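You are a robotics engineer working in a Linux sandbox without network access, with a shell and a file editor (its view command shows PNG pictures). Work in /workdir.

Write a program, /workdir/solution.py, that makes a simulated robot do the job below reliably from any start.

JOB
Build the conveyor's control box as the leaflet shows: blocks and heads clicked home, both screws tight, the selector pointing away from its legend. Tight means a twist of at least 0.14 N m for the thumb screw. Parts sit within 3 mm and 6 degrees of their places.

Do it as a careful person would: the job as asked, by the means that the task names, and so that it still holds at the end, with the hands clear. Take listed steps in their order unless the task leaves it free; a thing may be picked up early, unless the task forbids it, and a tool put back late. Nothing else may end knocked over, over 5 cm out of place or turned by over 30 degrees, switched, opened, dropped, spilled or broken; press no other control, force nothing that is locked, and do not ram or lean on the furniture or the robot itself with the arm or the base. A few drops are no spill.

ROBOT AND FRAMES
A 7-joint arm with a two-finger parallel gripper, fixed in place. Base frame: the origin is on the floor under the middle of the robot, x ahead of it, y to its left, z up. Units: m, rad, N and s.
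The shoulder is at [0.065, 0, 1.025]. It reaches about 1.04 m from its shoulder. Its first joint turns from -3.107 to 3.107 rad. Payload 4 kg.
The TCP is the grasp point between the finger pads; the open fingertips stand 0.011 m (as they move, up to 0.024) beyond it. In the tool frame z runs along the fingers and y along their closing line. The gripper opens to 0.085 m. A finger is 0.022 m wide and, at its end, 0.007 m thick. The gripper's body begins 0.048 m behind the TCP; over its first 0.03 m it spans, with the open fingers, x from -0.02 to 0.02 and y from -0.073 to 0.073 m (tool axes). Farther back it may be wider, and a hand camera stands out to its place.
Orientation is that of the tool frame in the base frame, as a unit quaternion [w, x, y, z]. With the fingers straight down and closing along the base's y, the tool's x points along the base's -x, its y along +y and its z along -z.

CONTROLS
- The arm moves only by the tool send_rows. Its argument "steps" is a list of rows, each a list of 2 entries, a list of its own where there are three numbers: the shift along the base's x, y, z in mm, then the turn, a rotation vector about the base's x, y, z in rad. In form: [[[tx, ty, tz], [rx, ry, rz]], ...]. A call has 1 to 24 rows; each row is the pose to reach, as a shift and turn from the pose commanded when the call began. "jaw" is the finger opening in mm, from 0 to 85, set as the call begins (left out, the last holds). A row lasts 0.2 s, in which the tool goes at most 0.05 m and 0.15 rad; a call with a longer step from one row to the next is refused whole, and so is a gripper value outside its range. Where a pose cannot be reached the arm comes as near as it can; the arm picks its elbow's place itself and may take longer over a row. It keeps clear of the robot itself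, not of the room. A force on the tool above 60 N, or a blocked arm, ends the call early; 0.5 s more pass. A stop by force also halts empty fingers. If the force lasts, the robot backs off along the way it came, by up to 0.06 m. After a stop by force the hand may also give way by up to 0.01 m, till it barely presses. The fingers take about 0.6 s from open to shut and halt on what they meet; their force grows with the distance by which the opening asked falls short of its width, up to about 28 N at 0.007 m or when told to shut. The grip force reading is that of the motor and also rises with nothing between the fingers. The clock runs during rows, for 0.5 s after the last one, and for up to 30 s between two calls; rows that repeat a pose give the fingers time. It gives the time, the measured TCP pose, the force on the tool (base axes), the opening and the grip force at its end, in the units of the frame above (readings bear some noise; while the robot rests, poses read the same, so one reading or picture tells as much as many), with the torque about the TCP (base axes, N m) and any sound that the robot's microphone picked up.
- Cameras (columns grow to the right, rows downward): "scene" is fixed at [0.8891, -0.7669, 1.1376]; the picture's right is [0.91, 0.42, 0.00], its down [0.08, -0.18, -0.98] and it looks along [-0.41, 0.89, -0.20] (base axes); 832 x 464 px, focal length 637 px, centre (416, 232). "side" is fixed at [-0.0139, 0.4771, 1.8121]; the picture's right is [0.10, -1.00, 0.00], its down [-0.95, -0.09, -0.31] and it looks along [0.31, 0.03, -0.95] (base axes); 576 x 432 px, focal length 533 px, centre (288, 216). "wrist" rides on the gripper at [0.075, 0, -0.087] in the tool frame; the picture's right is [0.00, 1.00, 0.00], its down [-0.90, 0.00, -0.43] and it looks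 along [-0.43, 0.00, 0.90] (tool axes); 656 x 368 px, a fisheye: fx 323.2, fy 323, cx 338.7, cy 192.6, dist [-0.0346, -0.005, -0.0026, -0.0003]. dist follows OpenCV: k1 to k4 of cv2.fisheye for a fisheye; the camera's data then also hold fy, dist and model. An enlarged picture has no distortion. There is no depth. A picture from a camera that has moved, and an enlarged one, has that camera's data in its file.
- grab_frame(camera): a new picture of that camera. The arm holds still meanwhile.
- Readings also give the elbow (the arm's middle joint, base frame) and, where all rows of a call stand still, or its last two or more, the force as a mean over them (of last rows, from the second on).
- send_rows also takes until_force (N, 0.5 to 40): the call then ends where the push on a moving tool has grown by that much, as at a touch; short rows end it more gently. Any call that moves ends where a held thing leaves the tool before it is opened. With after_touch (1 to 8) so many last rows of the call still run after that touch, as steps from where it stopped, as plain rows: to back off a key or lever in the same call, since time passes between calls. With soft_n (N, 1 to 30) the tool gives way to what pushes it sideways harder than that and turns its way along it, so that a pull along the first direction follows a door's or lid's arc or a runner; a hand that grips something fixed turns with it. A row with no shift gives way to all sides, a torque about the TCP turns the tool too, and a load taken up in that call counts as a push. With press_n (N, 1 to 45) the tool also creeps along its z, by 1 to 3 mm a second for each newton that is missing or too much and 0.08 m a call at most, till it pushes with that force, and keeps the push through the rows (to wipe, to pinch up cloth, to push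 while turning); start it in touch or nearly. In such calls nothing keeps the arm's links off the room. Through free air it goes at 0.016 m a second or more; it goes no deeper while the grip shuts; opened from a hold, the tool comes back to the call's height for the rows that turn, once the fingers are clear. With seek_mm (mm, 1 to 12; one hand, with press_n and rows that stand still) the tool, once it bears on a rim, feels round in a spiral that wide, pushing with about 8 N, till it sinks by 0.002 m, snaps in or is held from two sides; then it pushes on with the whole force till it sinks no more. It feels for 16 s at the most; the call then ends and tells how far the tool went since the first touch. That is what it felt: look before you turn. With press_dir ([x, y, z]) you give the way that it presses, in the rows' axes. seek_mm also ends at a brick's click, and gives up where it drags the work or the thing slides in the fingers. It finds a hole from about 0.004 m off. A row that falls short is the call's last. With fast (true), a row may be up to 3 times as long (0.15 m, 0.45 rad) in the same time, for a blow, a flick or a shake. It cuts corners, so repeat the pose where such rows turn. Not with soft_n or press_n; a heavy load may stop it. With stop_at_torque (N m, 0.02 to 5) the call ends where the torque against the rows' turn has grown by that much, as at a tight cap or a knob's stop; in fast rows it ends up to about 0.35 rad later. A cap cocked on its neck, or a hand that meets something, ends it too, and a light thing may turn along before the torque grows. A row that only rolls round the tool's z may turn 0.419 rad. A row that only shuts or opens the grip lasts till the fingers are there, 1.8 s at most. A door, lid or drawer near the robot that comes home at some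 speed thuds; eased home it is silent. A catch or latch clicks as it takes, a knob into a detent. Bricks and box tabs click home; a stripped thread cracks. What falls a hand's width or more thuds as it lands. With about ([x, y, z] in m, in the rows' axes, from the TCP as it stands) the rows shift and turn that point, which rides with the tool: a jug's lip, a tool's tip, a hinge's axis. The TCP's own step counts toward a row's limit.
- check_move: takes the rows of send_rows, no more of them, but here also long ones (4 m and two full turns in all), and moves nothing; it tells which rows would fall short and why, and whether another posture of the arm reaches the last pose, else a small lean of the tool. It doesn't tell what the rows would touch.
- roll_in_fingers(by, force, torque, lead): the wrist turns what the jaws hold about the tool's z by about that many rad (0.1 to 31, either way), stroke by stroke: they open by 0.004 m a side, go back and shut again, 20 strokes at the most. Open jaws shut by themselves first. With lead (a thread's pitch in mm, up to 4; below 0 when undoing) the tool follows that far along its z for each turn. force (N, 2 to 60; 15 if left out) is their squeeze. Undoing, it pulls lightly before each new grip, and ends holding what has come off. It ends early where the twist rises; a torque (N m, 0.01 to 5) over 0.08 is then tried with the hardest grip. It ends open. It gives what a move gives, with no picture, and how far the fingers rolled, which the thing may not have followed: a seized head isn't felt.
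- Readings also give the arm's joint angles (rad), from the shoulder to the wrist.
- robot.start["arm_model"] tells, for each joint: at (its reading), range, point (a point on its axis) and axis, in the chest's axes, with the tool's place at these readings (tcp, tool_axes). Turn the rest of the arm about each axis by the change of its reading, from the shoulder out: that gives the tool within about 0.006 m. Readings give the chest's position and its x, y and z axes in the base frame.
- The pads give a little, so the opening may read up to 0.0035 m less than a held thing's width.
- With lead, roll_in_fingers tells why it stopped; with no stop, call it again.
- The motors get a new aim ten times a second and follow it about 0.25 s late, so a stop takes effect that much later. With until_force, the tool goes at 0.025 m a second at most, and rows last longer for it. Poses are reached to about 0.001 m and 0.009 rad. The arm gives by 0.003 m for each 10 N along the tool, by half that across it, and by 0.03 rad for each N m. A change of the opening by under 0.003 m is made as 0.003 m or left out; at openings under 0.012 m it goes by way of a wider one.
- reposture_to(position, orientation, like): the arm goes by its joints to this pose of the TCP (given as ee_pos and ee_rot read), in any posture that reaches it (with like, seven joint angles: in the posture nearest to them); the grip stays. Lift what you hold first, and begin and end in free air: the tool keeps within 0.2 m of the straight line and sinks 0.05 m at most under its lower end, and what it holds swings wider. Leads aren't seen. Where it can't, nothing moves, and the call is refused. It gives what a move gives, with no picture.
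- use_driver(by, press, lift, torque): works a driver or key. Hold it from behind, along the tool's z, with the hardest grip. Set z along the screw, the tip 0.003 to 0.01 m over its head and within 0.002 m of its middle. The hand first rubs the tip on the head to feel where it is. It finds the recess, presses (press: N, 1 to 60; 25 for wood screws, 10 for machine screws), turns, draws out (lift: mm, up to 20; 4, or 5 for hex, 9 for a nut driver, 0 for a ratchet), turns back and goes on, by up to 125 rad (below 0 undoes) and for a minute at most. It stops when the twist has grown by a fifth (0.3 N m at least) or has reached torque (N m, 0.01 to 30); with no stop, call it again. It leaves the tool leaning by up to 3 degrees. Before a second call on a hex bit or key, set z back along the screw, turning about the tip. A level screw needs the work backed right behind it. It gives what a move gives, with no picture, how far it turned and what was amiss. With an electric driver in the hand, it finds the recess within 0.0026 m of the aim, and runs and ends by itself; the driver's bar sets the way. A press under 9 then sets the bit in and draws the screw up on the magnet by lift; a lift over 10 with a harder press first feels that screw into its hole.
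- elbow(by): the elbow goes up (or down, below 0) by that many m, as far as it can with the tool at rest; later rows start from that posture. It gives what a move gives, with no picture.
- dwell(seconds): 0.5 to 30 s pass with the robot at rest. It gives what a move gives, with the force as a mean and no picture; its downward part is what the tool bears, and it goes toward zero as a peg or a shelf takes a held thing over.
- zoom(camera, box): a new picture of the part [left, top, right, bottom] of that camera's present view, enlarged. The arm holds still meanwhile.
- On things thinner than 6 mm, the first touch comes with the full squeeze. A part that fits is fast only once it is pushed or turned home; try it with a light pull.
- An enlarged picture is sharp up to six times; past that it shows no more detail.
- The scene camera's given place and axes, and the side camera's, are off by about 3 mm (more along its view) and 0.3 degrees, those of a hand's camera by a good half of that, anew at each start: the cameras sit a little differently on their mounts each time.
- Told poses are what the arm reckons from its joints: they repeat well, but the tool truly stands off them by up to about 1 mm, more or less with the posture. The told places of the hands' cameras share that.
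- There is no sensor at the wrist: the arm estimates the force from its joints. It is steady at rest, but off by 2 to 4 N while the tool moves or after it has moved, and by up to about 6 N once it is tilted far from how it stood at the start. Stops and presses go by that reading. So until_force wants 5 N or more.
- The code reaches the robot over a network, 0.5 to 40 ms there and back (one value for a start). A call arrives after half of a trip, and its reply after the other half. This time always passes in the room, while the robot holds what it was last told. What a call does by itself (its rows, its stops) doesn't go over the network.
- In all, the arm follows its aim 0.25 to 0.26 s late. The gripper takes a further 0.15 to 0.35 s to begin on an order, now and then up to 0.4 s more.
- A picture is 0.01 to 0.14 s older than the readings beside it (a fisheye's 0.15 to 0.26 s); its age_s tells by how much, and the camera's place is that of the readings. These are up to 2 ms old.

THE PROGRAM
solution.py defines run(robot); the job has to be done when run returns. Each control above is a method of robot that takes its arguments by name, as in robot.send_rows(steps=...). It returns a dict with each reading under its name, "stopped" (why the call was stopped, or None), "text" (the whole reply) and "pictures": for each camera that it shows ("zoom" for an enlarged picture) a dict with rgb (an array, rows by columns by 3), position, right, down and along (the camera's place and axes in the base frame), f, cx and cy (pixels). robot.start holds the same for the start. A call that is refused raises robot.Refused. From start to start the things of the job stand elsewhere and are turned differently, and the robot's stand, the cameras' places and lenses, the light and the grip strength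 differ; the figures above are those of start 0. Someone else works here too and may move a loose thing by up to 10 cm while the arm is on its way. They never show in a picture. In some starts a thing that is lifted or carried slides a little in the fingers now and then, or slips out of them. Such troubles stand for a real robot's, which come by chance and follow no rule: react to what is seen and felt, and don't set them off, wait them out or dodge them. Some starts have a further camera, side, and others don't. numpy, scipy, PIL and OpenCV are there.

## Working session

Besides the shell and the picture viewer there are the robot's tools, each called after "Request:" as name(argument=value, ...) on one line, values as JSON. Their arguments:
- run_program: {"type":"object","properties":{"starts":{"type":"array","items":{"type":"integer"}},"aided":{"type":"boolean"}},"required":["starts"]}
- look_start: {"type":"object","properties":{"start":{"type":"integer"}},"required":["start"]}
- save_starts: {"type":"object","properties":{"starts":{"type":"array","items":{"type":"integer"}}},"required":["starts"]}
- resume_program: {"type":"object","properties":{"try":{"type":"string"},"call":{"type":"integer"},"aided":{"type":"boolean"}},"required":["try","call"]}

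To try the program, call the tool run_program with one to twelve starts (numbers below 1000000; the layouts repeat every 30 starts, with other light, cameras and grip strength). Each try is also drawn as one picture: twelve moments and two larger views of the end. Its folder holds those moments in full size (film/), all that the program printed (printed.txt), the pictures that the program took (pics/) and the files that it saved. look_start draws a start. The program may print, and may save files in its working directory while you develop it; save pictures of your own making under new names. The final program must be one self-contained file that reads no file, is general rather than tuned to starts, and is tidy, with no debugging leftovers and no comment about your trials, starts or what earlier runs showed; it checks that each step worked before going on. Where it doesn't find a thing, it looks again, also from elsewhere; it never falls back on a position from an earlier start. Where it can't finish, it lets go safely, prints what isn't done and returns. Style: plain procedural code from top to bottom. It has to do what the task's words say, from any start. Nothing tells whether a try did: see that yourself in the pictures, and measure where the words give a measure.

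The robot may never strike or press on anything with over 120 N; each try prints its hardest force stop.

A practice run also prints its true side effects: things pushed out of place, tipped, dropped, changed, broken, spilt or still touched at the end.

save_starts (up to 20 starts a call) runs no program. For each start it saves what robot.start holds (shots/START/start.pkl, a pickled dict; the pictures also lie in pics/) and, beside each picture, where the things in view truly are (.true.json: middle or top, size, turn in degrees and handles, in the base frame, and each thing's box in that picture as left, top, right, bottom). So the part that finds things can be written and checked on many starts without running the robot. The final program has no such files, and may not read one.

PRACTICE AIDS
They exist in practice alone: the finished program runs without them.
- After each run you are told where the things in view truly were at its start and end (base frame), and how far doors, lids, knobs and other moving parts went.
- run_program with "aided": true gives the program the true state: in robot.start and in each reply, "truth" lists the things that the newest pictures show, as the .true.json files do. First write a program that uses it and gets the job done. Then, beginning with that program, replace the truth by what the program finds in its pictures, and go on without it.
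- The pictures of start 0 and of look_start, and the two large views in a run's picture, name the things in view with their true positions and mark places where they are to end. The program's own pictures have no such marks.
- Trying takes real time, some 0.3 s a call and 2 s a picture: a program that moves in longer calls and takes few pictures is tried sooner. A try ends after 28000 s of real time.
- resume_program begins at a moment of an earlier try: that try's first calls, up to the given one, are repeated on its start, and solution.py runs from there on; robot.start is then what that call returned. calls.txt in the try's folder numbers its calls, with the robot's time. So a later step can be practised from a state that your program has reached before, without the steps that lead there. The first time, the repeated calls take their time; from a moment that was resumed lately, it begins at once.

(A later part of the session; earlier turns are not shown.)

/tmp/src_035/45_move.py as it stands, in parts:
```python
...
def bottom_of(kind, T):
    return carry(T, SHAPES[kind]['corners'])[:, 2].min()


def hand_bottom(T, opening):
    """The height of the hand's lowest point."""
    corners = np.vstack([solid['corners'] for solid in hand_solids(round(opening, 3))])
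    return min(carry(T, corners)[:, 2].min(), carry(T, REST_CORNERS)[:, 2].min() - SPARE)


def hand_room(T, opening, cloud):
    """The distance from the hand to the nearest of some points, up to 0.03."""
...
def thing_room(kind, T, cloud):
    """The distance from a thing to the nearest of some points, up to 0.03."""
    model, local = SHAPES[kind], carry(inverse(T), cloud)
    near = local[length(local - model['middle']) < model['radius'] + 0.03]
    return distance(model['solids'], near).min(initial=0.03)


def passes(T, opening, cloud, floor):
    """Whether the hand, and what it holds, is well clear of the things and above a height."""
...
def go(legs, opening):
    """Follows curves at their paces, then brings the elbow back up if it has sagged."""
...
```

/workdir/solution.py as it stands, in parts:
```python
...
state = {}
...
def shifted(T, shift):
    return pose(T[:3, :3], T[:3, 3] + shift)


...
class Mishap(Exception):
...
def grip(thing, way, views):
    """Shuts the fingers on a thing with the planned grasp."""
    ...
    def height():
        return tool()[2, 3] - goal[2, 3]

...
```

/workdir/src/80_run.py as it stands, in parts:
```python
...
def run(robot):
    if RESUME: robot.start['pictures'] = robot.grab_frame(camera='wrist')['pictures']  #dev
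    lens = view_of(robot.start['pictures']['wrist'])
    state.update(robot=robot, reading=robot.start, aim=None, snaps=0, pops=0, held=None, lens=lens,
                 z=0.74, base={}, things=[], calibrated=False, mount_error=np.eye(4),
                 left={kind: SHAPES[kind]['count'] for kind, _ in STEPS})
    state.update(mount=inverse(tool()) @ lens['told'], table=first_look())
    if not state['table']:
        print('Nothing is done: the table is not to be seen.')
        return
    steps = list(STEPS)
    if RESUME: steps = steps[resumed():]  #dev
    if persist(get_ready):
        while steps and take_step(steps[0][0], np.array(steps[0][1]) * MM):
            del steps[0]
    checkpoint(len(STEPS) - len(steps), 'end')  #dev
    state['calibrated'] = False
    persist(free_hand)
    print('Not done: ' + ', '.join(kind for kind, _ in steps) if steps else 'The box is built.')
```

```bash
cd /workdir; grep -n 'passes(' src/*; grep -n -A22 'def grips_of' src/*; cat dev/build.py; grep -n -A14 "'cover'" src/10_models.py | head -60
```

```text
src/45_move.py:54:def passes(T, opening, cloud, floor):
src/45_move.py:85:        while height < state['z'] + 0.4 and not passes(lifted(s), width, cloud, floor):
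src/50_look.py:80:                        and passes(T, 0.085, cloud, state['z'] + 0.03)):
src/60_plan.py:44:def grips_of(kind, T):
src/60_plan.py-45-    """The grips that suit the way a thing lies. The cover is taken across its uppermost side, and
src/60_plan.py-46-    only a propped plate may also be taken by one of its bars, with a finger in its hole."""
src/60_plan.py-47-    grips, up = SHAPES[kind]['grips'], T[2, :3]
src/60_plan.py-48-    if kind == 'cover':
src/60_plan.py-49-        return [max(grips, key=lambda grip: up @ grip[0] - 0.05 * abs(up @ grip[1]))]
src/60_plan.py-50-    return grips[:2] if kind.endswith('plate') and not is_propped(kind, T) else grips
src/60_plan.py-51-
src/60_plan.py-52-
src/60_plan.py-53-def grasp_options(kind, T):
src/60_plan.py-54-    """The grasps on a thing that the arm can reach and that clear the table, cheapest first."""
src/60_plan.py-55-    options, bottom, propped = [], bottom_of(kind, T), is_propped(kind, T)
src/60_plan.py-56-    floor = bottom if abs(bottom - state['z']) < 2 * MM else state['z']
src/60_plan.py-57-    sinks, grips = np.array([0, 2, 4.5] if propped else [0]) * MM, grips_of(kind, T)
src/60_plan.py-58-    for rank, (at, line, width) in enumerate(grips):
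src/60_plan.py-59-        dislike = 0.6 * rank * (len(grips) == 2) + 2 * state['vary'] * DICE.uniform()
src/60_plan.py-60-        tips = np.c_[CUBE[:4, 1:] * (0.011, width / 2 + 0.007), np.full(4, tip_depth(width))]
src/60_plan.py-61-        for R, sink in product(tool_frames(T, line), sinks):
src/60_plan.py-62-            G = pose(R, carry(T, at)) @ pose(p=Z * (5 * MM - tip_depth(width)))
src/60_plan.py-63-            lowest = carry(inverse(T) @ G, tips)[:, 2].min()
src/60_plan.py-64-            G = shifted(G, T[:3, 2] * (max(0, 0.5 * MM - lowest) - sink) * (line[2] == 0))
src/60_plan.py-65-            G = shifted(G, Z * max(0, floor + 0.5 * MM - hand_bottom(G, width)))
src/60_plan.py-66-            if not (reachable(G) and reachable(G @ pose(p=-Z * APPROACH))):
"""build.py            -> solution.py with dev hooks
   build.py final      -> without
   build.py RUN STEP   -> with hooks, resuming from that step's checkpoint (prints the call number)"""
import sys,glob,pickle,base64,zlib
src=''.join(open(f).read() for f in sorted(glob.glob('/workdir/src/*.py')))
if sys.argv[1:]==['final']:
    src=''.join(l for l in src.splitlines(True) if not l.rstrip().endswith('#dev'))
    import re
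    src=re.sub(r'\n+(# -{20})', r'\n\n\n\1', src); src=re.sub(r'\n{4,}','\n\n\n',src).rstrip('\n')+'\n'
else:
    src+=open('/workdir/dev/hooks.py').read()
    if len(sys.argv)==3:
        f=open(f'/workdir/runs/{sys.argv[1]}/checkpoints.pkl','rb')
        while True:
            c=pickle.load(f)
            if c[0]==int(sys.argv[2]): break
        src+='RESUME = %r\n'%base64.b64encode(zlib.compress(pickle.dumps(c))).decode(); print('call',c[1])
open('/workdir/solution.py','w').write(src); compile(src,'solution.py','exec')
171:    'cover': shape(
172-        [GREY],
173-        [box(DARK, (110, 132), around(9), (16, 34), sharp=False),
174-         box(GREY, around(109.9), around(29.8), (0, 53.9))]
175-        + [box(GREY, around(14, x), around(14), (54, 58.2)) for x, _, _ in BOSSES]
176-        + [rod(METAL, 11, (58.2, 58.3), x, sharp=False) for x, _, _ in BOSSES],
177-        [ring(10.9, 58.3, x) for x, _, _ in BOSSES] + [ring(2.8, 53.9, x) for x in POSTS],
178-        spacing=2.5, grips=[((0, 0, 34), Y, 59.8), ((0, 0, 6), Y, 59.8),
179-                            ((0, -24, 27), Z, 53.9), ((0, 24, 27), Z, 53.9)]),
180-    'green block': block_shape(GREEN, True, 3),
181-    'red block': block_shape(RED, True, 2),
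182-    'lamp block': block_shape(GREY, True, 1),
183-    'terminal block': block_shape(BLUE, False, 1),
184-    'screw': shape([GREY], [rod(METAL, 2.47, (0, 12)), rod(METAL, 6, (12, 16)),
185-                            rod(METAL, 9.1, (16, 27.9))],
--
221:    if kind == 'cover':
222-        lines = [line + shift for line in part['lines']]
223-        grips = [(shift + at + X * x, line, width)
224-                 for at, line, width in part['grips'][:1] for x in (-0.07, 0, 0.07)]
225-    whole = shape([GREY], [dict(s, lines=[], sharp=False) for s in solids], lines, spacing=2)
226-    SHAPES['base'] = dict(whole, grips=grips)
227-
228-
229-def tip_depth(opening):
230-    """How far the fingertips stand beyond the TCP at an opening."""
231-    return np.sqrt(0.05715 ** 2 - (opening / 2 - 0.0053) ** 2) - 0.0325
232-
233-
234-@lru_cache(64)
235-def hand_solids(opening):
```

```bash
cd /workdir; export OPENBLAS_NUM_THREADS=1; python3 - <<'EOF'
exec(open('dev/edit.py').read())
import re
p='src/45_move.py'; s=open(p).read()
old=s[s.index('def passes('):s.index('def go(')]
new='''def passes(T, opening, cloud, floor):
    """Whether the hand, and what it holds, is well clear of the things and above a height. The
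    cover gets more room below it, since it may tip in the fingers."""
    held = state['held']
    if held:
        kind, part = held['kind'], T @ held['H']
        sagged = shifted(part, -Z * 0.03 * (kind == 'cover'))
        if (bottom_of(kind, part) < floor
                or min(thing_room(kind, place, cloud) for place in (part, sagged)) < 0.01):
            return False
    return hand_bottom(T, opening) > floor and hand_room(T, opening, cloud) > 0.01


'''
open(p,'w').write(s.replace(old,new))
p='src/60_plan.py'; s=open(p).read()
s=s.replace("key=lambda grip: up @ grip[0] - 0.05 * abs(up @ grip[1])","key=lambda hold: up @ hold[0] - 0.05 * abs(up @ hold[1])")
open(p,'w').write(s)
EOF
python3 dev/build.py 035_start141 7; sed -i 's/    if RESUME: steps = steps\[resumed():\]  #dev/    if RESUME: steps = steps[resumed():][:1]  #dev/' solution.py; grep -n 'resumed()' solution.py
```

```text
call 284
2305:    if RESUME: steps = steps[resumed():][:1]  #dev
2343:def resumed():
```

Request:
resume_program(try="035_start141", call=284)

```text
start 141: the program ran to its end; ended at 2052 s after 427 calls; force stops 0; side effects: none; picture: runs/037_start141/film.png
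truly, at the start (base frame, m): control box base middle [0.525, 0.104, 0.771], turned -88.0 degrees; control box cover middle [0.619, -0.273, 0.769], turned -76.0 degrees; green legend plate middle [0.494, 0.286, 0.742], turned -176.0 degrees; white legend plate middle [0.68, 0.364, 0.745], turned 141.0 degrees; yellow legend plate middle [0.28, 0.431, 0.742], turned -51.0 degrees; green contact block middle [0.319, 0.248, 0.756], turned -156.0 degrees; lamp block middle [0.389, 0.186, 0.756], turned 67.0 degrees; green contact block middle [0.308, 0.182, 0.756], turned 29.0 degrees; green contact block middle [0.355, 0.135, 0.756], turned -93.0 degrees; red contact block middle [0.488, 0.362, 0.756], turned -128.0 degrees; red contact block middle [0.537, 0.505, 0.756], turned -175.0 degrees; terminal block middle [0.359, 0.538, 0.754], turned 148.0 degrees; thumb screw middle [0.563, -0.118, 0.754], turned 28.0 degrees; thumb screw middle [0.446, 0.091, 0.754], turned -45.0 degrees; green button head middle [0.432, 0.028, 0.754], turned -99.0 degrees; selector head middle [0.288, -0.226, 0.761], turned -23.0 degrees
truly, at the end (base frame, m): control box base middle [0.525, 0.104, 0.771], turned -88.0 degrees; control box cover middle [0.526, 0.093, 0.781], turned -88.0 degrees; green legend plate middle [0.494, 0.286, 0.742], turned -176.0 degrees; white legend plate middle [0.68, 0.364, 0.745], turned 141.0 degrees; yellow legend plate middle [0.28, 0.431, 0.742], turned -51.0 degrees; green contact block middle [0.523, 0.163, 0.769], turned -88.0 degrees; lamp block middle [0.524, 0.141, 0.769], turned 92.0 degrees; green contact block middle [0.526, 0.093, 0.769], turned 92.0 degrees; green contact block middle [0.525, 0.115, 0.769], turned -88.0 degrees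; red contact block middle [0.526, 0.067, 0.769], turned -88.0 degrees; red contact block middle [0.527, 0.045, 0.769], turned -88.0 degrees; terminal block middle [0.528, 0.024, 0.766], turned 92.0 degrees; thumb screw middle [0.563, -0.118, 0.754], turned 28.0 degrees; thumb screw middle [0.4, 0.126, 0.754], turned 168.0 degrees; green button head middle [0.418, 0.027, 0.754], turned -103.0 degrees; selector head middle [0.288, -0.226, 0.761], turned -23.0 degrees
Trying again: stopped in row 16: the held thing left the tool; the commanded pose is now the measured one
Trying again: no cover is to be seen
Trying again: no cover is to be seen
Trying again: no cover is to be seen
The box is built.
```

```bash
cd /workdir; python3 dev/build.py final; cut -c1-260 runs/037_start141/log.txt
```

```text
285 ==== step 7 cover real 432 s cpu 2 s clock 614.3
289 identify cover [ 616.8 -262.8  740.4] yaw -76.3 tilt 0.0 0.74
289 seated? [369.9  79.7 -11.9] yaw 11.8 tilt 0.0 rise -11.9 -11.8
289 plan 0.16 width 60/74 lean 0.0 roll -0.89 False
291 elbow [-0.1   1.01  0.81  1.14 -0.7   1.26 -0.47] [0.4169, -0.042, 1.244]
293 before grip [-0.15 -0.31  0.  ] 0.81
297 gripped 60.0 34.8 [1.0, -1.4, -0.9] [0.24 0.07 0.2 ]
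299    > [] stopped in row 16: the held thing left the tool; the commanded pose is now the measured on
299 MISHAP stopped in row 16: the held thing left the tool; the commanded pose is now the measured one
308 identify base [525.2 104.3 740.3] yaw -88.1 tilt 0.0 0.69
312 identify cover [475.   23.9 761.2] yaw -88.1 tilt 0.9 0.18
312    rolls [0.13, 0.26, 0.27, 0.3]
312    searched 2 cover [475.   23.9 761.2] yaw -88.1 tilt 0.9 0.18 17695
312 find: not there cover
316 identify base [525.3 104.2 740.3] yaw -88.1 tilt 0.0 0.75
338 survey [('leaflet', '[731.6 153.5 746.6] yaw -89.7 tilt 60.0', 62571), ('cover', '[474.9  -3.5 744.7] yaw -78.9 tilt 0.0', 7682), ('drilled rack', '[ 436.9 -220.9  740.5] yaw -89.6 tilt 0.0', 11430), ('slotted rack', '[644.  283.9 740.5] yaw -78.9 tilt 0.0
342 identify cover [472.7   0.9 744.4] yaw -79.8 tilt 1.9 0.2
342    rolls [0.2, 0.35, 0.4, 0.35]
342    searched 2 cover [473.5   2.6 739.9] yaw -80.0 tilt 1.4 0.2 19139
342 find: not there cover
346 identify base [525.1 104.3 740.1] yaw -88.0 tilt 0.0 0.73
363 elbow [ 0.7  -0.28  0.8   1.97 -0.07  1.4   1.67] [-0.0219, -0.078, 1.4299]
366 elbow [ 0.43 -0.04  1.29  1.81 -0.14  1.54  2.44] [0.0531, -0.0141, 1.445]
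370 survey [('leaflet', '[732.1 153.6 745.1] yaw -89.8 tilt 60.0', 47924), ('cover', '[463.6  -5.2 742.6] yaw 98.3 tilt 0.0', 8692), ('drilled rack', '[ 436.8 -220.6  740.5] yaw -89.6 tilt 0.0', 8876), ('slotted rack', '[644.2 284.3 739.9] yaw -78.9 tilt 0.0',
374 identify cover [465.6 -10.4 745.9] yaw 97.8 tilt 0.0 0.13
374    rolls [0.13, 0.38, 0.27, 0.38]
374    searched 2 cover [465.6 -10.4 745.9] yaw 97.8 tilt 0.0 0.13 19159
374 find: not there cover
374 MISHAP no cover is to be seen
379 identify base [525.  104.2 740.4] yaw -88.0 tilt 0.0 0.75
383 identify base [525.3 104.3 740.3] yaw -88.1 tilt 0.0 0.76
400 elbow [ 0.91 -0.27  0.78  2.06 -0.08  1.24  1.45] [-0.0001, -0.09, 1.432]
403 elbow [ 0.05  0.18  1.22  2.01 -0.27  1.34  2.85] [0.1399, -0.0049, 1.4381]
407 survey [('leaflet', '[731.8 153.7 746. ] yaw -89.7 tilt 60.0', 81306), ('cover', '[463.2  -5.6 745.5] yaw -83.3 tilt 0.0', 10016), ('drilled rack', '[ 436.8 -220.7  740.4] yaw 90.3 tilt 0.0', 10219), ('slotted rack', '[644.3 284.1 740.2] yaw -78.9 tilt 0.0
411 identify cover [469.8  -1.8 747.9] yaw -80.6 tilt 6.3 0.16
411    rolls [0.18, 0.5, 0.39, 0.38]
411    searched 2 cover [470.4   8.6 739.2] yaw -81.5 tilt 3.7 0.18 17611
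411 find: not there cover
415 identify base [524.9 104.3 740.3] yaw -88.0 tilt 0.0 0.77
434 elbow [ 0.23  0.14  1.26  1.71 -0.27  1.62  2.64] [0.128, 0.006, 1.4398]
438 survey [('leaflet', '[731.6 153.6 746.3] yaw -89.7 tilt 60.0', 57514), ('cover', '[475.   -4.7 742. ] yaw -79.3 tilt 0.0', 8197), ('drilled rack', '[ 436.7 -220.9  739.9] yaw 90.4 tilt 0.0', 10710), ('slotted rack', '[644.  284.1 740.2] yaw 101.1 tilt 0.0'
442 identify cover [474.6  -5.4 743.2] yaw -75.0 tilt 1.4 0.1
442    rolls [0.16, 0.42, 0.25, 0.34]
442    searched 2 cover [465.4  -8.2 738.6] yaw -82.0 tilt 0.0 0.16 19764
442 find: not there cover
442 MISHAP no cover is to be seen
448 identify base [524.9 104.5 740.1] yaw -88.0 tilt 0.0 0.77
465 elbow [ 0.51 -0.21  0.63  2.06 -0.15  1.29  1.72] [-0.0091, -0.0459, 1.437]
468 elbow [ 0.27  0.04  1.31  1.95 -0.17  1.42  2.67] [0.083, -0.004, 1.4449]
471 elbow [-0.92  0.65  0.63  1.06 -0.4   1.8   3.02] [0.2111, -0.208, 1.3581]
473 survey [('leaflet', '[731.8 153.7 746.1] yaw -89.7 tilt 60.0', 57512), ('cover', '[478.   -0.9 742.8] yaw -76.8 tilt 0.0', 8414), ('drilled rack', '[ 436.9 -220.7  740.2] yaw -89.6 tilt 0.0', 10503), ('slotted rack', '[644.2 284.1 739.9] yaw -78.9 tilt 0.0
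477 identify cover [477.7   0.9 741.9] yaw -80.0 tilt 2.7 0.19
477    rolls [0.18, 0.33, 0.32, 0.29]
477    searched 2 cover [477.7   0.9 741.9] yaw -80.0 tilt 2.7 0.19 19157
477 find: not there cover
481 identify base [525.1 104.3 740. ] yaw -88.1 tilt 0.0 0.7
498 elbow [ 1.07 -0.41  0.9   2.02  0.06  1.34  1.36] [-0.0121, -0.1478, 1.4121]
501 elbow [-0.11  0.28  0.87  1.84 -0.37  1.36  2.67] [0.1771, -0.021, 1.428]
505 survey [('leaflet', '[731.6 153.7 746.5] yaw -89.7 tilt 60.0', 59477), ('cover', '[473.9  -0.9 744.3] yaw -78.1 tilt 0.0', 7473), ('drilled rack', '[ 436.9 -220.8  740.3] yaw -89.6 tilt 0.0', 8690), ('slotted rack', '[644.1 284.  740.1] yaw -78.9 tilt 0.0'
509 identify cover [473.7   1.4 745. ] yaw -78.8 tilt 3.2 0.13
509    rolls [0.25, 0.38, 0.48, 0.29]
509    searched 2 cover [471.5   4.6 742.1] yaw -80.6 tilt 2.8 0.25 18699
509 find: not there cover
512 elbow [ 1.46  0.29  1.08  2.33  0.23  0.24 -0.45] [0.0831, 0.1248, 1.426]
514 identify base [525.5 104.5 740.2] yaw -88.0 tilt 0.0 0.74
536 survey [('leaflet', '[732.5 111.1 745. ] yaw -89.7 tilt 60.0', 70499), ('cover', '[463.2  -5.2 746.6] yaw -83.1 tilt 0.0', 7416), ('drilled rack', '[ 436.8 -220.6  740.8] yaw 90.4 tilt 0.0', 10898), ('slotted rack', '[644.1 284.  740.1] yaw -78.9 tilt 0.0'
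540 identify cover [463.8  -2.  746.9] yaw -80.4 tilt 2.8 0.14
540    rolls [0.18, 0.36, 0.33, 0.35]
540    searched 2 cover [470.1   4.9 739.5] yaw -82.0 tilt 3.1 0.18 18112
540 find: not there cover
540 MISHAP no cover is to be seen
545 identify base [525.1 104.1 740.4] yaw -88.0 tilt 0.0 0.74
549 identify base [525.2 104.3 740.3] yaw -88.0 tilt 0.0 0.76
568 elbow [ 1.08 -0.51  1.59  1.85  0.28  1.42  1.99] [-0.0229, -0.1829, 1.3949]
571 elbow [ 1.6  -0.55  2.52  1.3   0.16  1.6   2.51] [0.0828, -0.217, 1.3849]
573 survey [('leaflet', '[731.8 153.8 746.1] yaw -89.7 tilt 60.0', 38553), ('cover', '[463.8  -7.3 742.2] yaw -82.2 tilt 0.0', 8264), ('drilled rack', '[ 436.8 -221.1  740.2] yaw 90.4 tilt 0.0', 9368), ('slotted rack', '[644.1 284.3 740.5] yaw -78.9 tilt 0.0',
574 elbow [ 2.04 -0.64  2.51  1.74 -0.18  1.1   1.98] [0.1881, -0.2138, 1.364]
577 elbow [ 2.83 -0.3   2.84  1.87  0.15  0.94  1.31] [0.183, -0.0208, 1.4271]
579 identify cover [469.1  -5.7 740.5] yaw -81.4 tilt 4.1 0.17
579    rolls [0.21, 0.6, 0.46, 0.61]
579    searched 4 cover [442.6 -14.2 773.4] yaw -80.8 tilt 91.1 0.61 15953
579 seated? [115.6 -86.6  21. ] yaw 7.2 tilt 91.1 rise -73.0 60.1
579 plan 1.23 width 54/68 lean 0.02 roll -1.4 [ 601.  -226.6  765. ] yaw -20.8 tilt 31.3
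581 elbow [ 2.63 -0.57  2.52  1.91  0.44  0.83 -1.75] [0.263, -0.094, 1.3807]
583 before grip [-0.91  1.22 -0.  ] 0.61
590 gripped 56.8 33.9 [-1.4, -0.9, 3.3] [-0.41 -0.54  1.11]
592 elbow [ 2.   -0.92  2.08  1.49  0.28  1.19 -0.82] [0.2131, -0.294, 1.2841]
594 elbow [ 2.03 -1.35  2.42  0.88 -0.2   1.5   0.52] [0.257, -0.3602, 1.1191]
596 in hand [-0.1 -1.5 -8.6] [-0.1 -0.6 -0.3] 0.85 0.38
599 touch [ 0.01  0.04 -4.12] [0.7, -3.3, -1.6]
603 elbow [ 2.   -0.85  2.65  1.49 -0.35  0.95  0.62] [0.2049, -0.2789, 1.3049]
605 elbow [ 2.08 -0.44  2.67  1.97 -0.35  0.37  0.56] [0.162, -0.147, 1.406]
608 elbow [ 2.54 -0.82  2.77  0.99  0.27  1.4  -0.12] [0.3229, -0.1592, 1.3129]
610 identify cover [ 597.  -230.   744.9] yaw -22.0 tilt 0.0 0.43
610    rolls [0.48, 0.61, 0.91, 0.71]
610    searched 5 cover [ 593.8 -228.7  798.7] yaw -22.1 tilt 179.7 0.91 16893
610 seated? [335.1  57.2  46.5] yaw 66.0 tilt 179.7 rise -70.4 47.0
610 plan 0.5 width 60/74 lean 0.0 roll 0.02 [ 614.6 -268.   788.4] yaw -22.1 tilt 111.3
611 elbow [ 2.48 -0.85  2.73  1.27  0.34  1.09 -0.18] [0.3191, -0.177, 1.3062]
613 before grip [-0.13  0.59 -0.  ] 0.95
617 gripped 60.0 35.1 [-1.3, -0.7, 1.6] [0.15 0.01 0.02]
619 elbow [ 2.7  -0.98  2.54  1.14  1.04  1.51 -0.59] [0.382, -0.1321, 1.262]
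621 elbow [ 2.95 -1.41  2.65  0.86  1.49  1.83 -0.81] [0.47, -0.0629, 1.096]
623 in hand [-1.1  0.7 10.6] [-0.  -0.2 -0. ] 0.93 0.72
627 touch [ 0.51 -0.28 -4.27] [2.6, 0.1, 0.3]
631 elbow [ 2.76 -1.13  2.4   1.    1.25  1.68 -0.69] [0.4168, -0.126, 1.21]
633 elbow [ 2.48 -0.89  2.4   1.04  0.77  1.43 -0.43] [0.3258, -0.1851, 1.2942]
636 elbow [ 1.75 -0.64  2.19  1.89  0.55  0.43 -0.27] [0.1179, -0.2421, 1.3649]
638 identify cover [ 622.4 -254.   770.4] yaw -22.2 tilt 90.6 0.12
638    rolls [0.21, 0.8, 0.35, 0.78]
638    searched 4 cover [ 629.1 -237.5  770. ] yaw -22.1 tilt 89.8 0.8 18596
638 seated? [345.1  92.2  17.8] yaw 65.9 tilt 89.8 rise -65.8 47.7
638 plan 1.57 width 54/68 lean 0.0 roll 0.05 [ 609.8 -198.3  755.2] yaw -22.1 tilt 29.7
639 elbow [ 2.56 -0.9   2.93  1.09  0.18  1.17 -0.01] [0.3459, -0.1651, 1.286]
641 before grip [-0.54 -0.07 -0.  ] 0.89
646 gripped 54.1 34.6 [-1.2, -0.1, 1.9] [ 0.1  -0.24  0.01]
648 elbow [ 2.72 -1.01  2.51  1.03  0.99  1.57 -0.56] [0.39, -0.1291, 1.2521]
650 elbow [ 3.03 -1.32  2.62  0.91  1.32  1.82 -0.87] [0.4661, -0.0301, 1.1311]
652 in hand [0.7 0.4 2.5] [0.2 0.5 0.1] 0.9 0.69
657 touch [ 0.54 -0.09 -1.64] [1.9, 0.2, 2.8]
662 elbow [ 2.66 -1.04  2.16  1.31  1.27  1.62 -1.62] [0.3868, -0.1541, 1.241]
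664 elbow [ 2.34 -0.61  2.38  1.6   0.65  0.92 -1.98] [0.2383, -0.1589, 1.3711]
667 elbow [ 2.43 -0.92  2.3   1.01  0.62  1.48 -0.32] [0.321, -0.203, 1.2849]
669 identify cover [ 611.3 -196.   739.9] yaw -22.2 tilt 0.0 0.21
669    rolls [0.81, 0.37, 0.92, 0.46]
669 seated? [291.6  80.9 -12.6] yaw 65.1 tilt 0.0 rise -12.6 -12.5
669 plan 1.01 width 60/74 lean 0.0 roll -0.08 False
670 elbow [ 2.51 -0.91  2.6   1.28  0.49  1.08 -0.37] [0.3369, -0.1801, 1.2858]
672 before grip [-0.09 -0.13  0.  ] 0.79
679 gripped 60.0 34.5 [-0.9, -0.7, 1.1] [-0.27 -0.12  0.21]
681 elbow [ 2.96 -0.51  2.6   1.95  0.36  0.78 -2.09] [0.261, -0.02, 1.3941]
683 base [ 0.06 -0.38] -0.07 0.74 2
684 elbow [ 2.85 -0.71  2.38  1.69  0.58  0.98 -2.21] [0.3251, -0.064, 1.3459]
686 in hand [1.  0.7 0.1] [ 0.  -0.1 -0.2] 0.69 0.69
690 touch [ 0.16 -0.16 -0.6 ] [-0.8, -1.0, 2.9]
694 elbow [ 2.63 -0.6   2.14  1.66  0.53  1.13 -1.84] [0.2711, -0.1009, 1.3752]
697 elbow [ 3.06 -0.98  1.68  1.87  1.3   1.78 -2.89] [0.4051, -0.0161, 1.2659]
699 identify cover [524.2 104.1 751.6] yaw -88.0 tilt 0.6 0.72
699 seated? [ 0.  -0.7 -0.7] yaw 0.1 tilt 0.6 rise -1.0 -0.4
700 elbow [ 3.06 -0.99  1.67  1.86  1.31  1.79 -2.89] [0.4078, -0.0161, 1.2619]
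701 travel fell short [0.04 0.22] [3.06, -0.986, 1.669, 1.864, 1.312, 1.791, -2.894]
707 identify base [525.4 104.3 739.9] yaw -88.0 tilt 0.0 0.74
707 ==== step 16 end real 2448 s cpu 1251 s clock 2042.5
```

View /workdir/runs/037_start141/film.png

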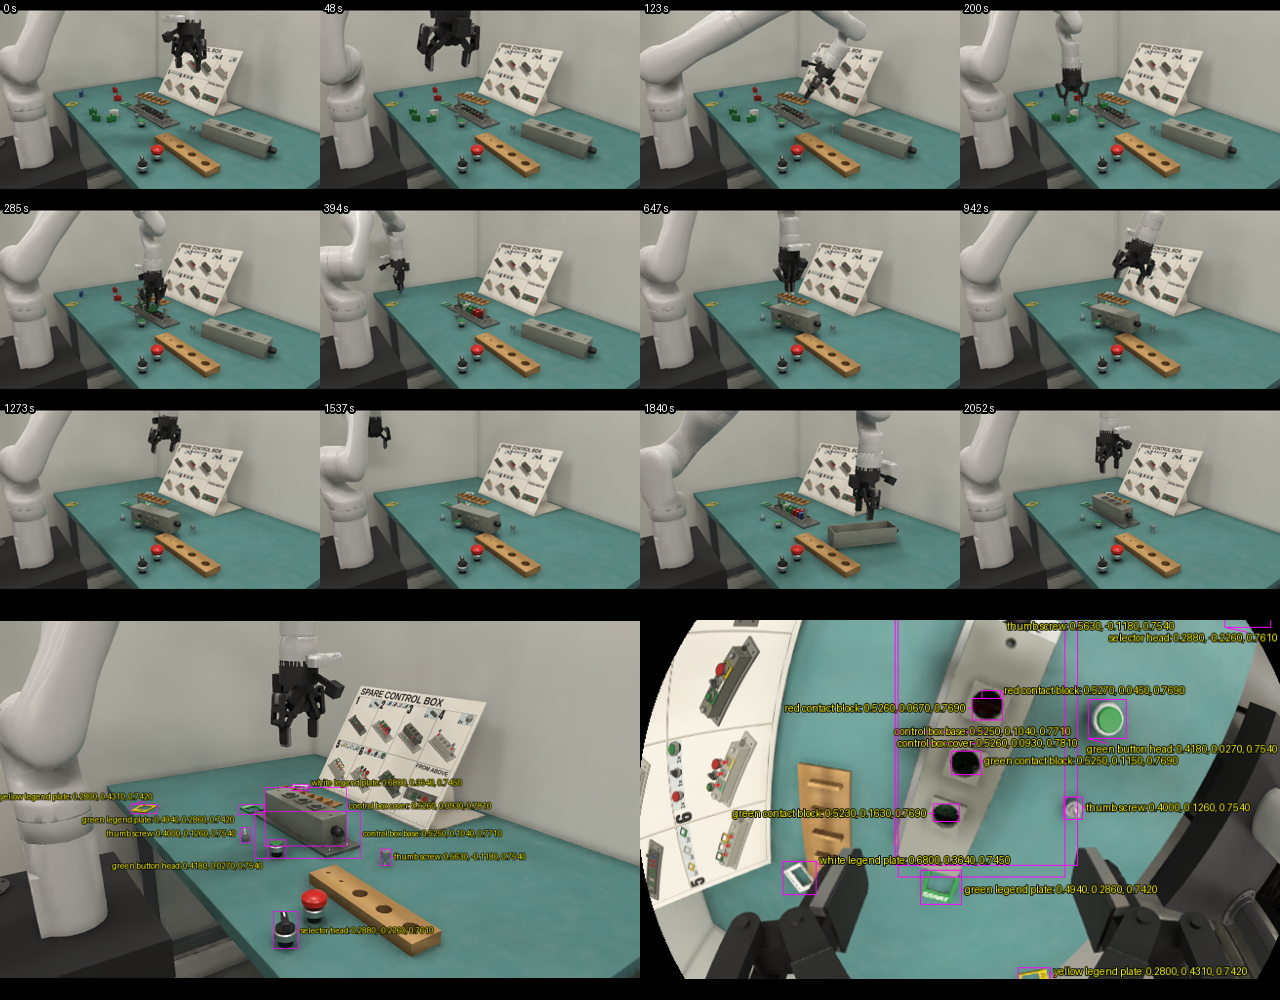

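```bash
cd /workdir; python3 dev/build.py final; awk 'length>100' solution.py; python3 /tmp/lint.py; grep -nE '#dev|RESUME|open\(|pickle|note\(|truth' solution.py; wc -l solution.py; cp solution.py /tmp/final_038.py; cp -r src /tmp/src_038; diff /tmp/final_035.py solution.py
```

```text
unused ['run']
unused imports []
2263 solution.py
1046c1046,1047
<     """Whether the hand, and what it holds, is well clear of the things and above a height."""
---
>     """Whether the hand, and what it holds, is well clear of the things and above a height. The
>     cover gets more room below it, since it may tip in the fingers."""
1048,1050c1049,1054
<     if held and (bottom_of(held['kind'], T @ held['H']) < floor
<                  or thing_room(held['kind'], T @ held['H'], cloud) < 0.01):
<         return False
---
>     if held:
>         kind, part = held['kind'], T @ held['H']
>         sagged = shifted(part, -Z * 0.03 * (kind == 'cover'))
>         if (bottom_of(kind, part) < floor
>                 or min(thing_room(kind, place, cloud) for place in (part, sagged)) < 0.01):
>             return False
1519c1523
<         return [max(grips, key=lambda grip: up @ grip[0] - 0.05 * abs(up @ grip[1]))]
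---
>         return [max(grips, key=lambda hold: up @ hold[0] - 0.05 * abs(up @ hold[1]))]
```

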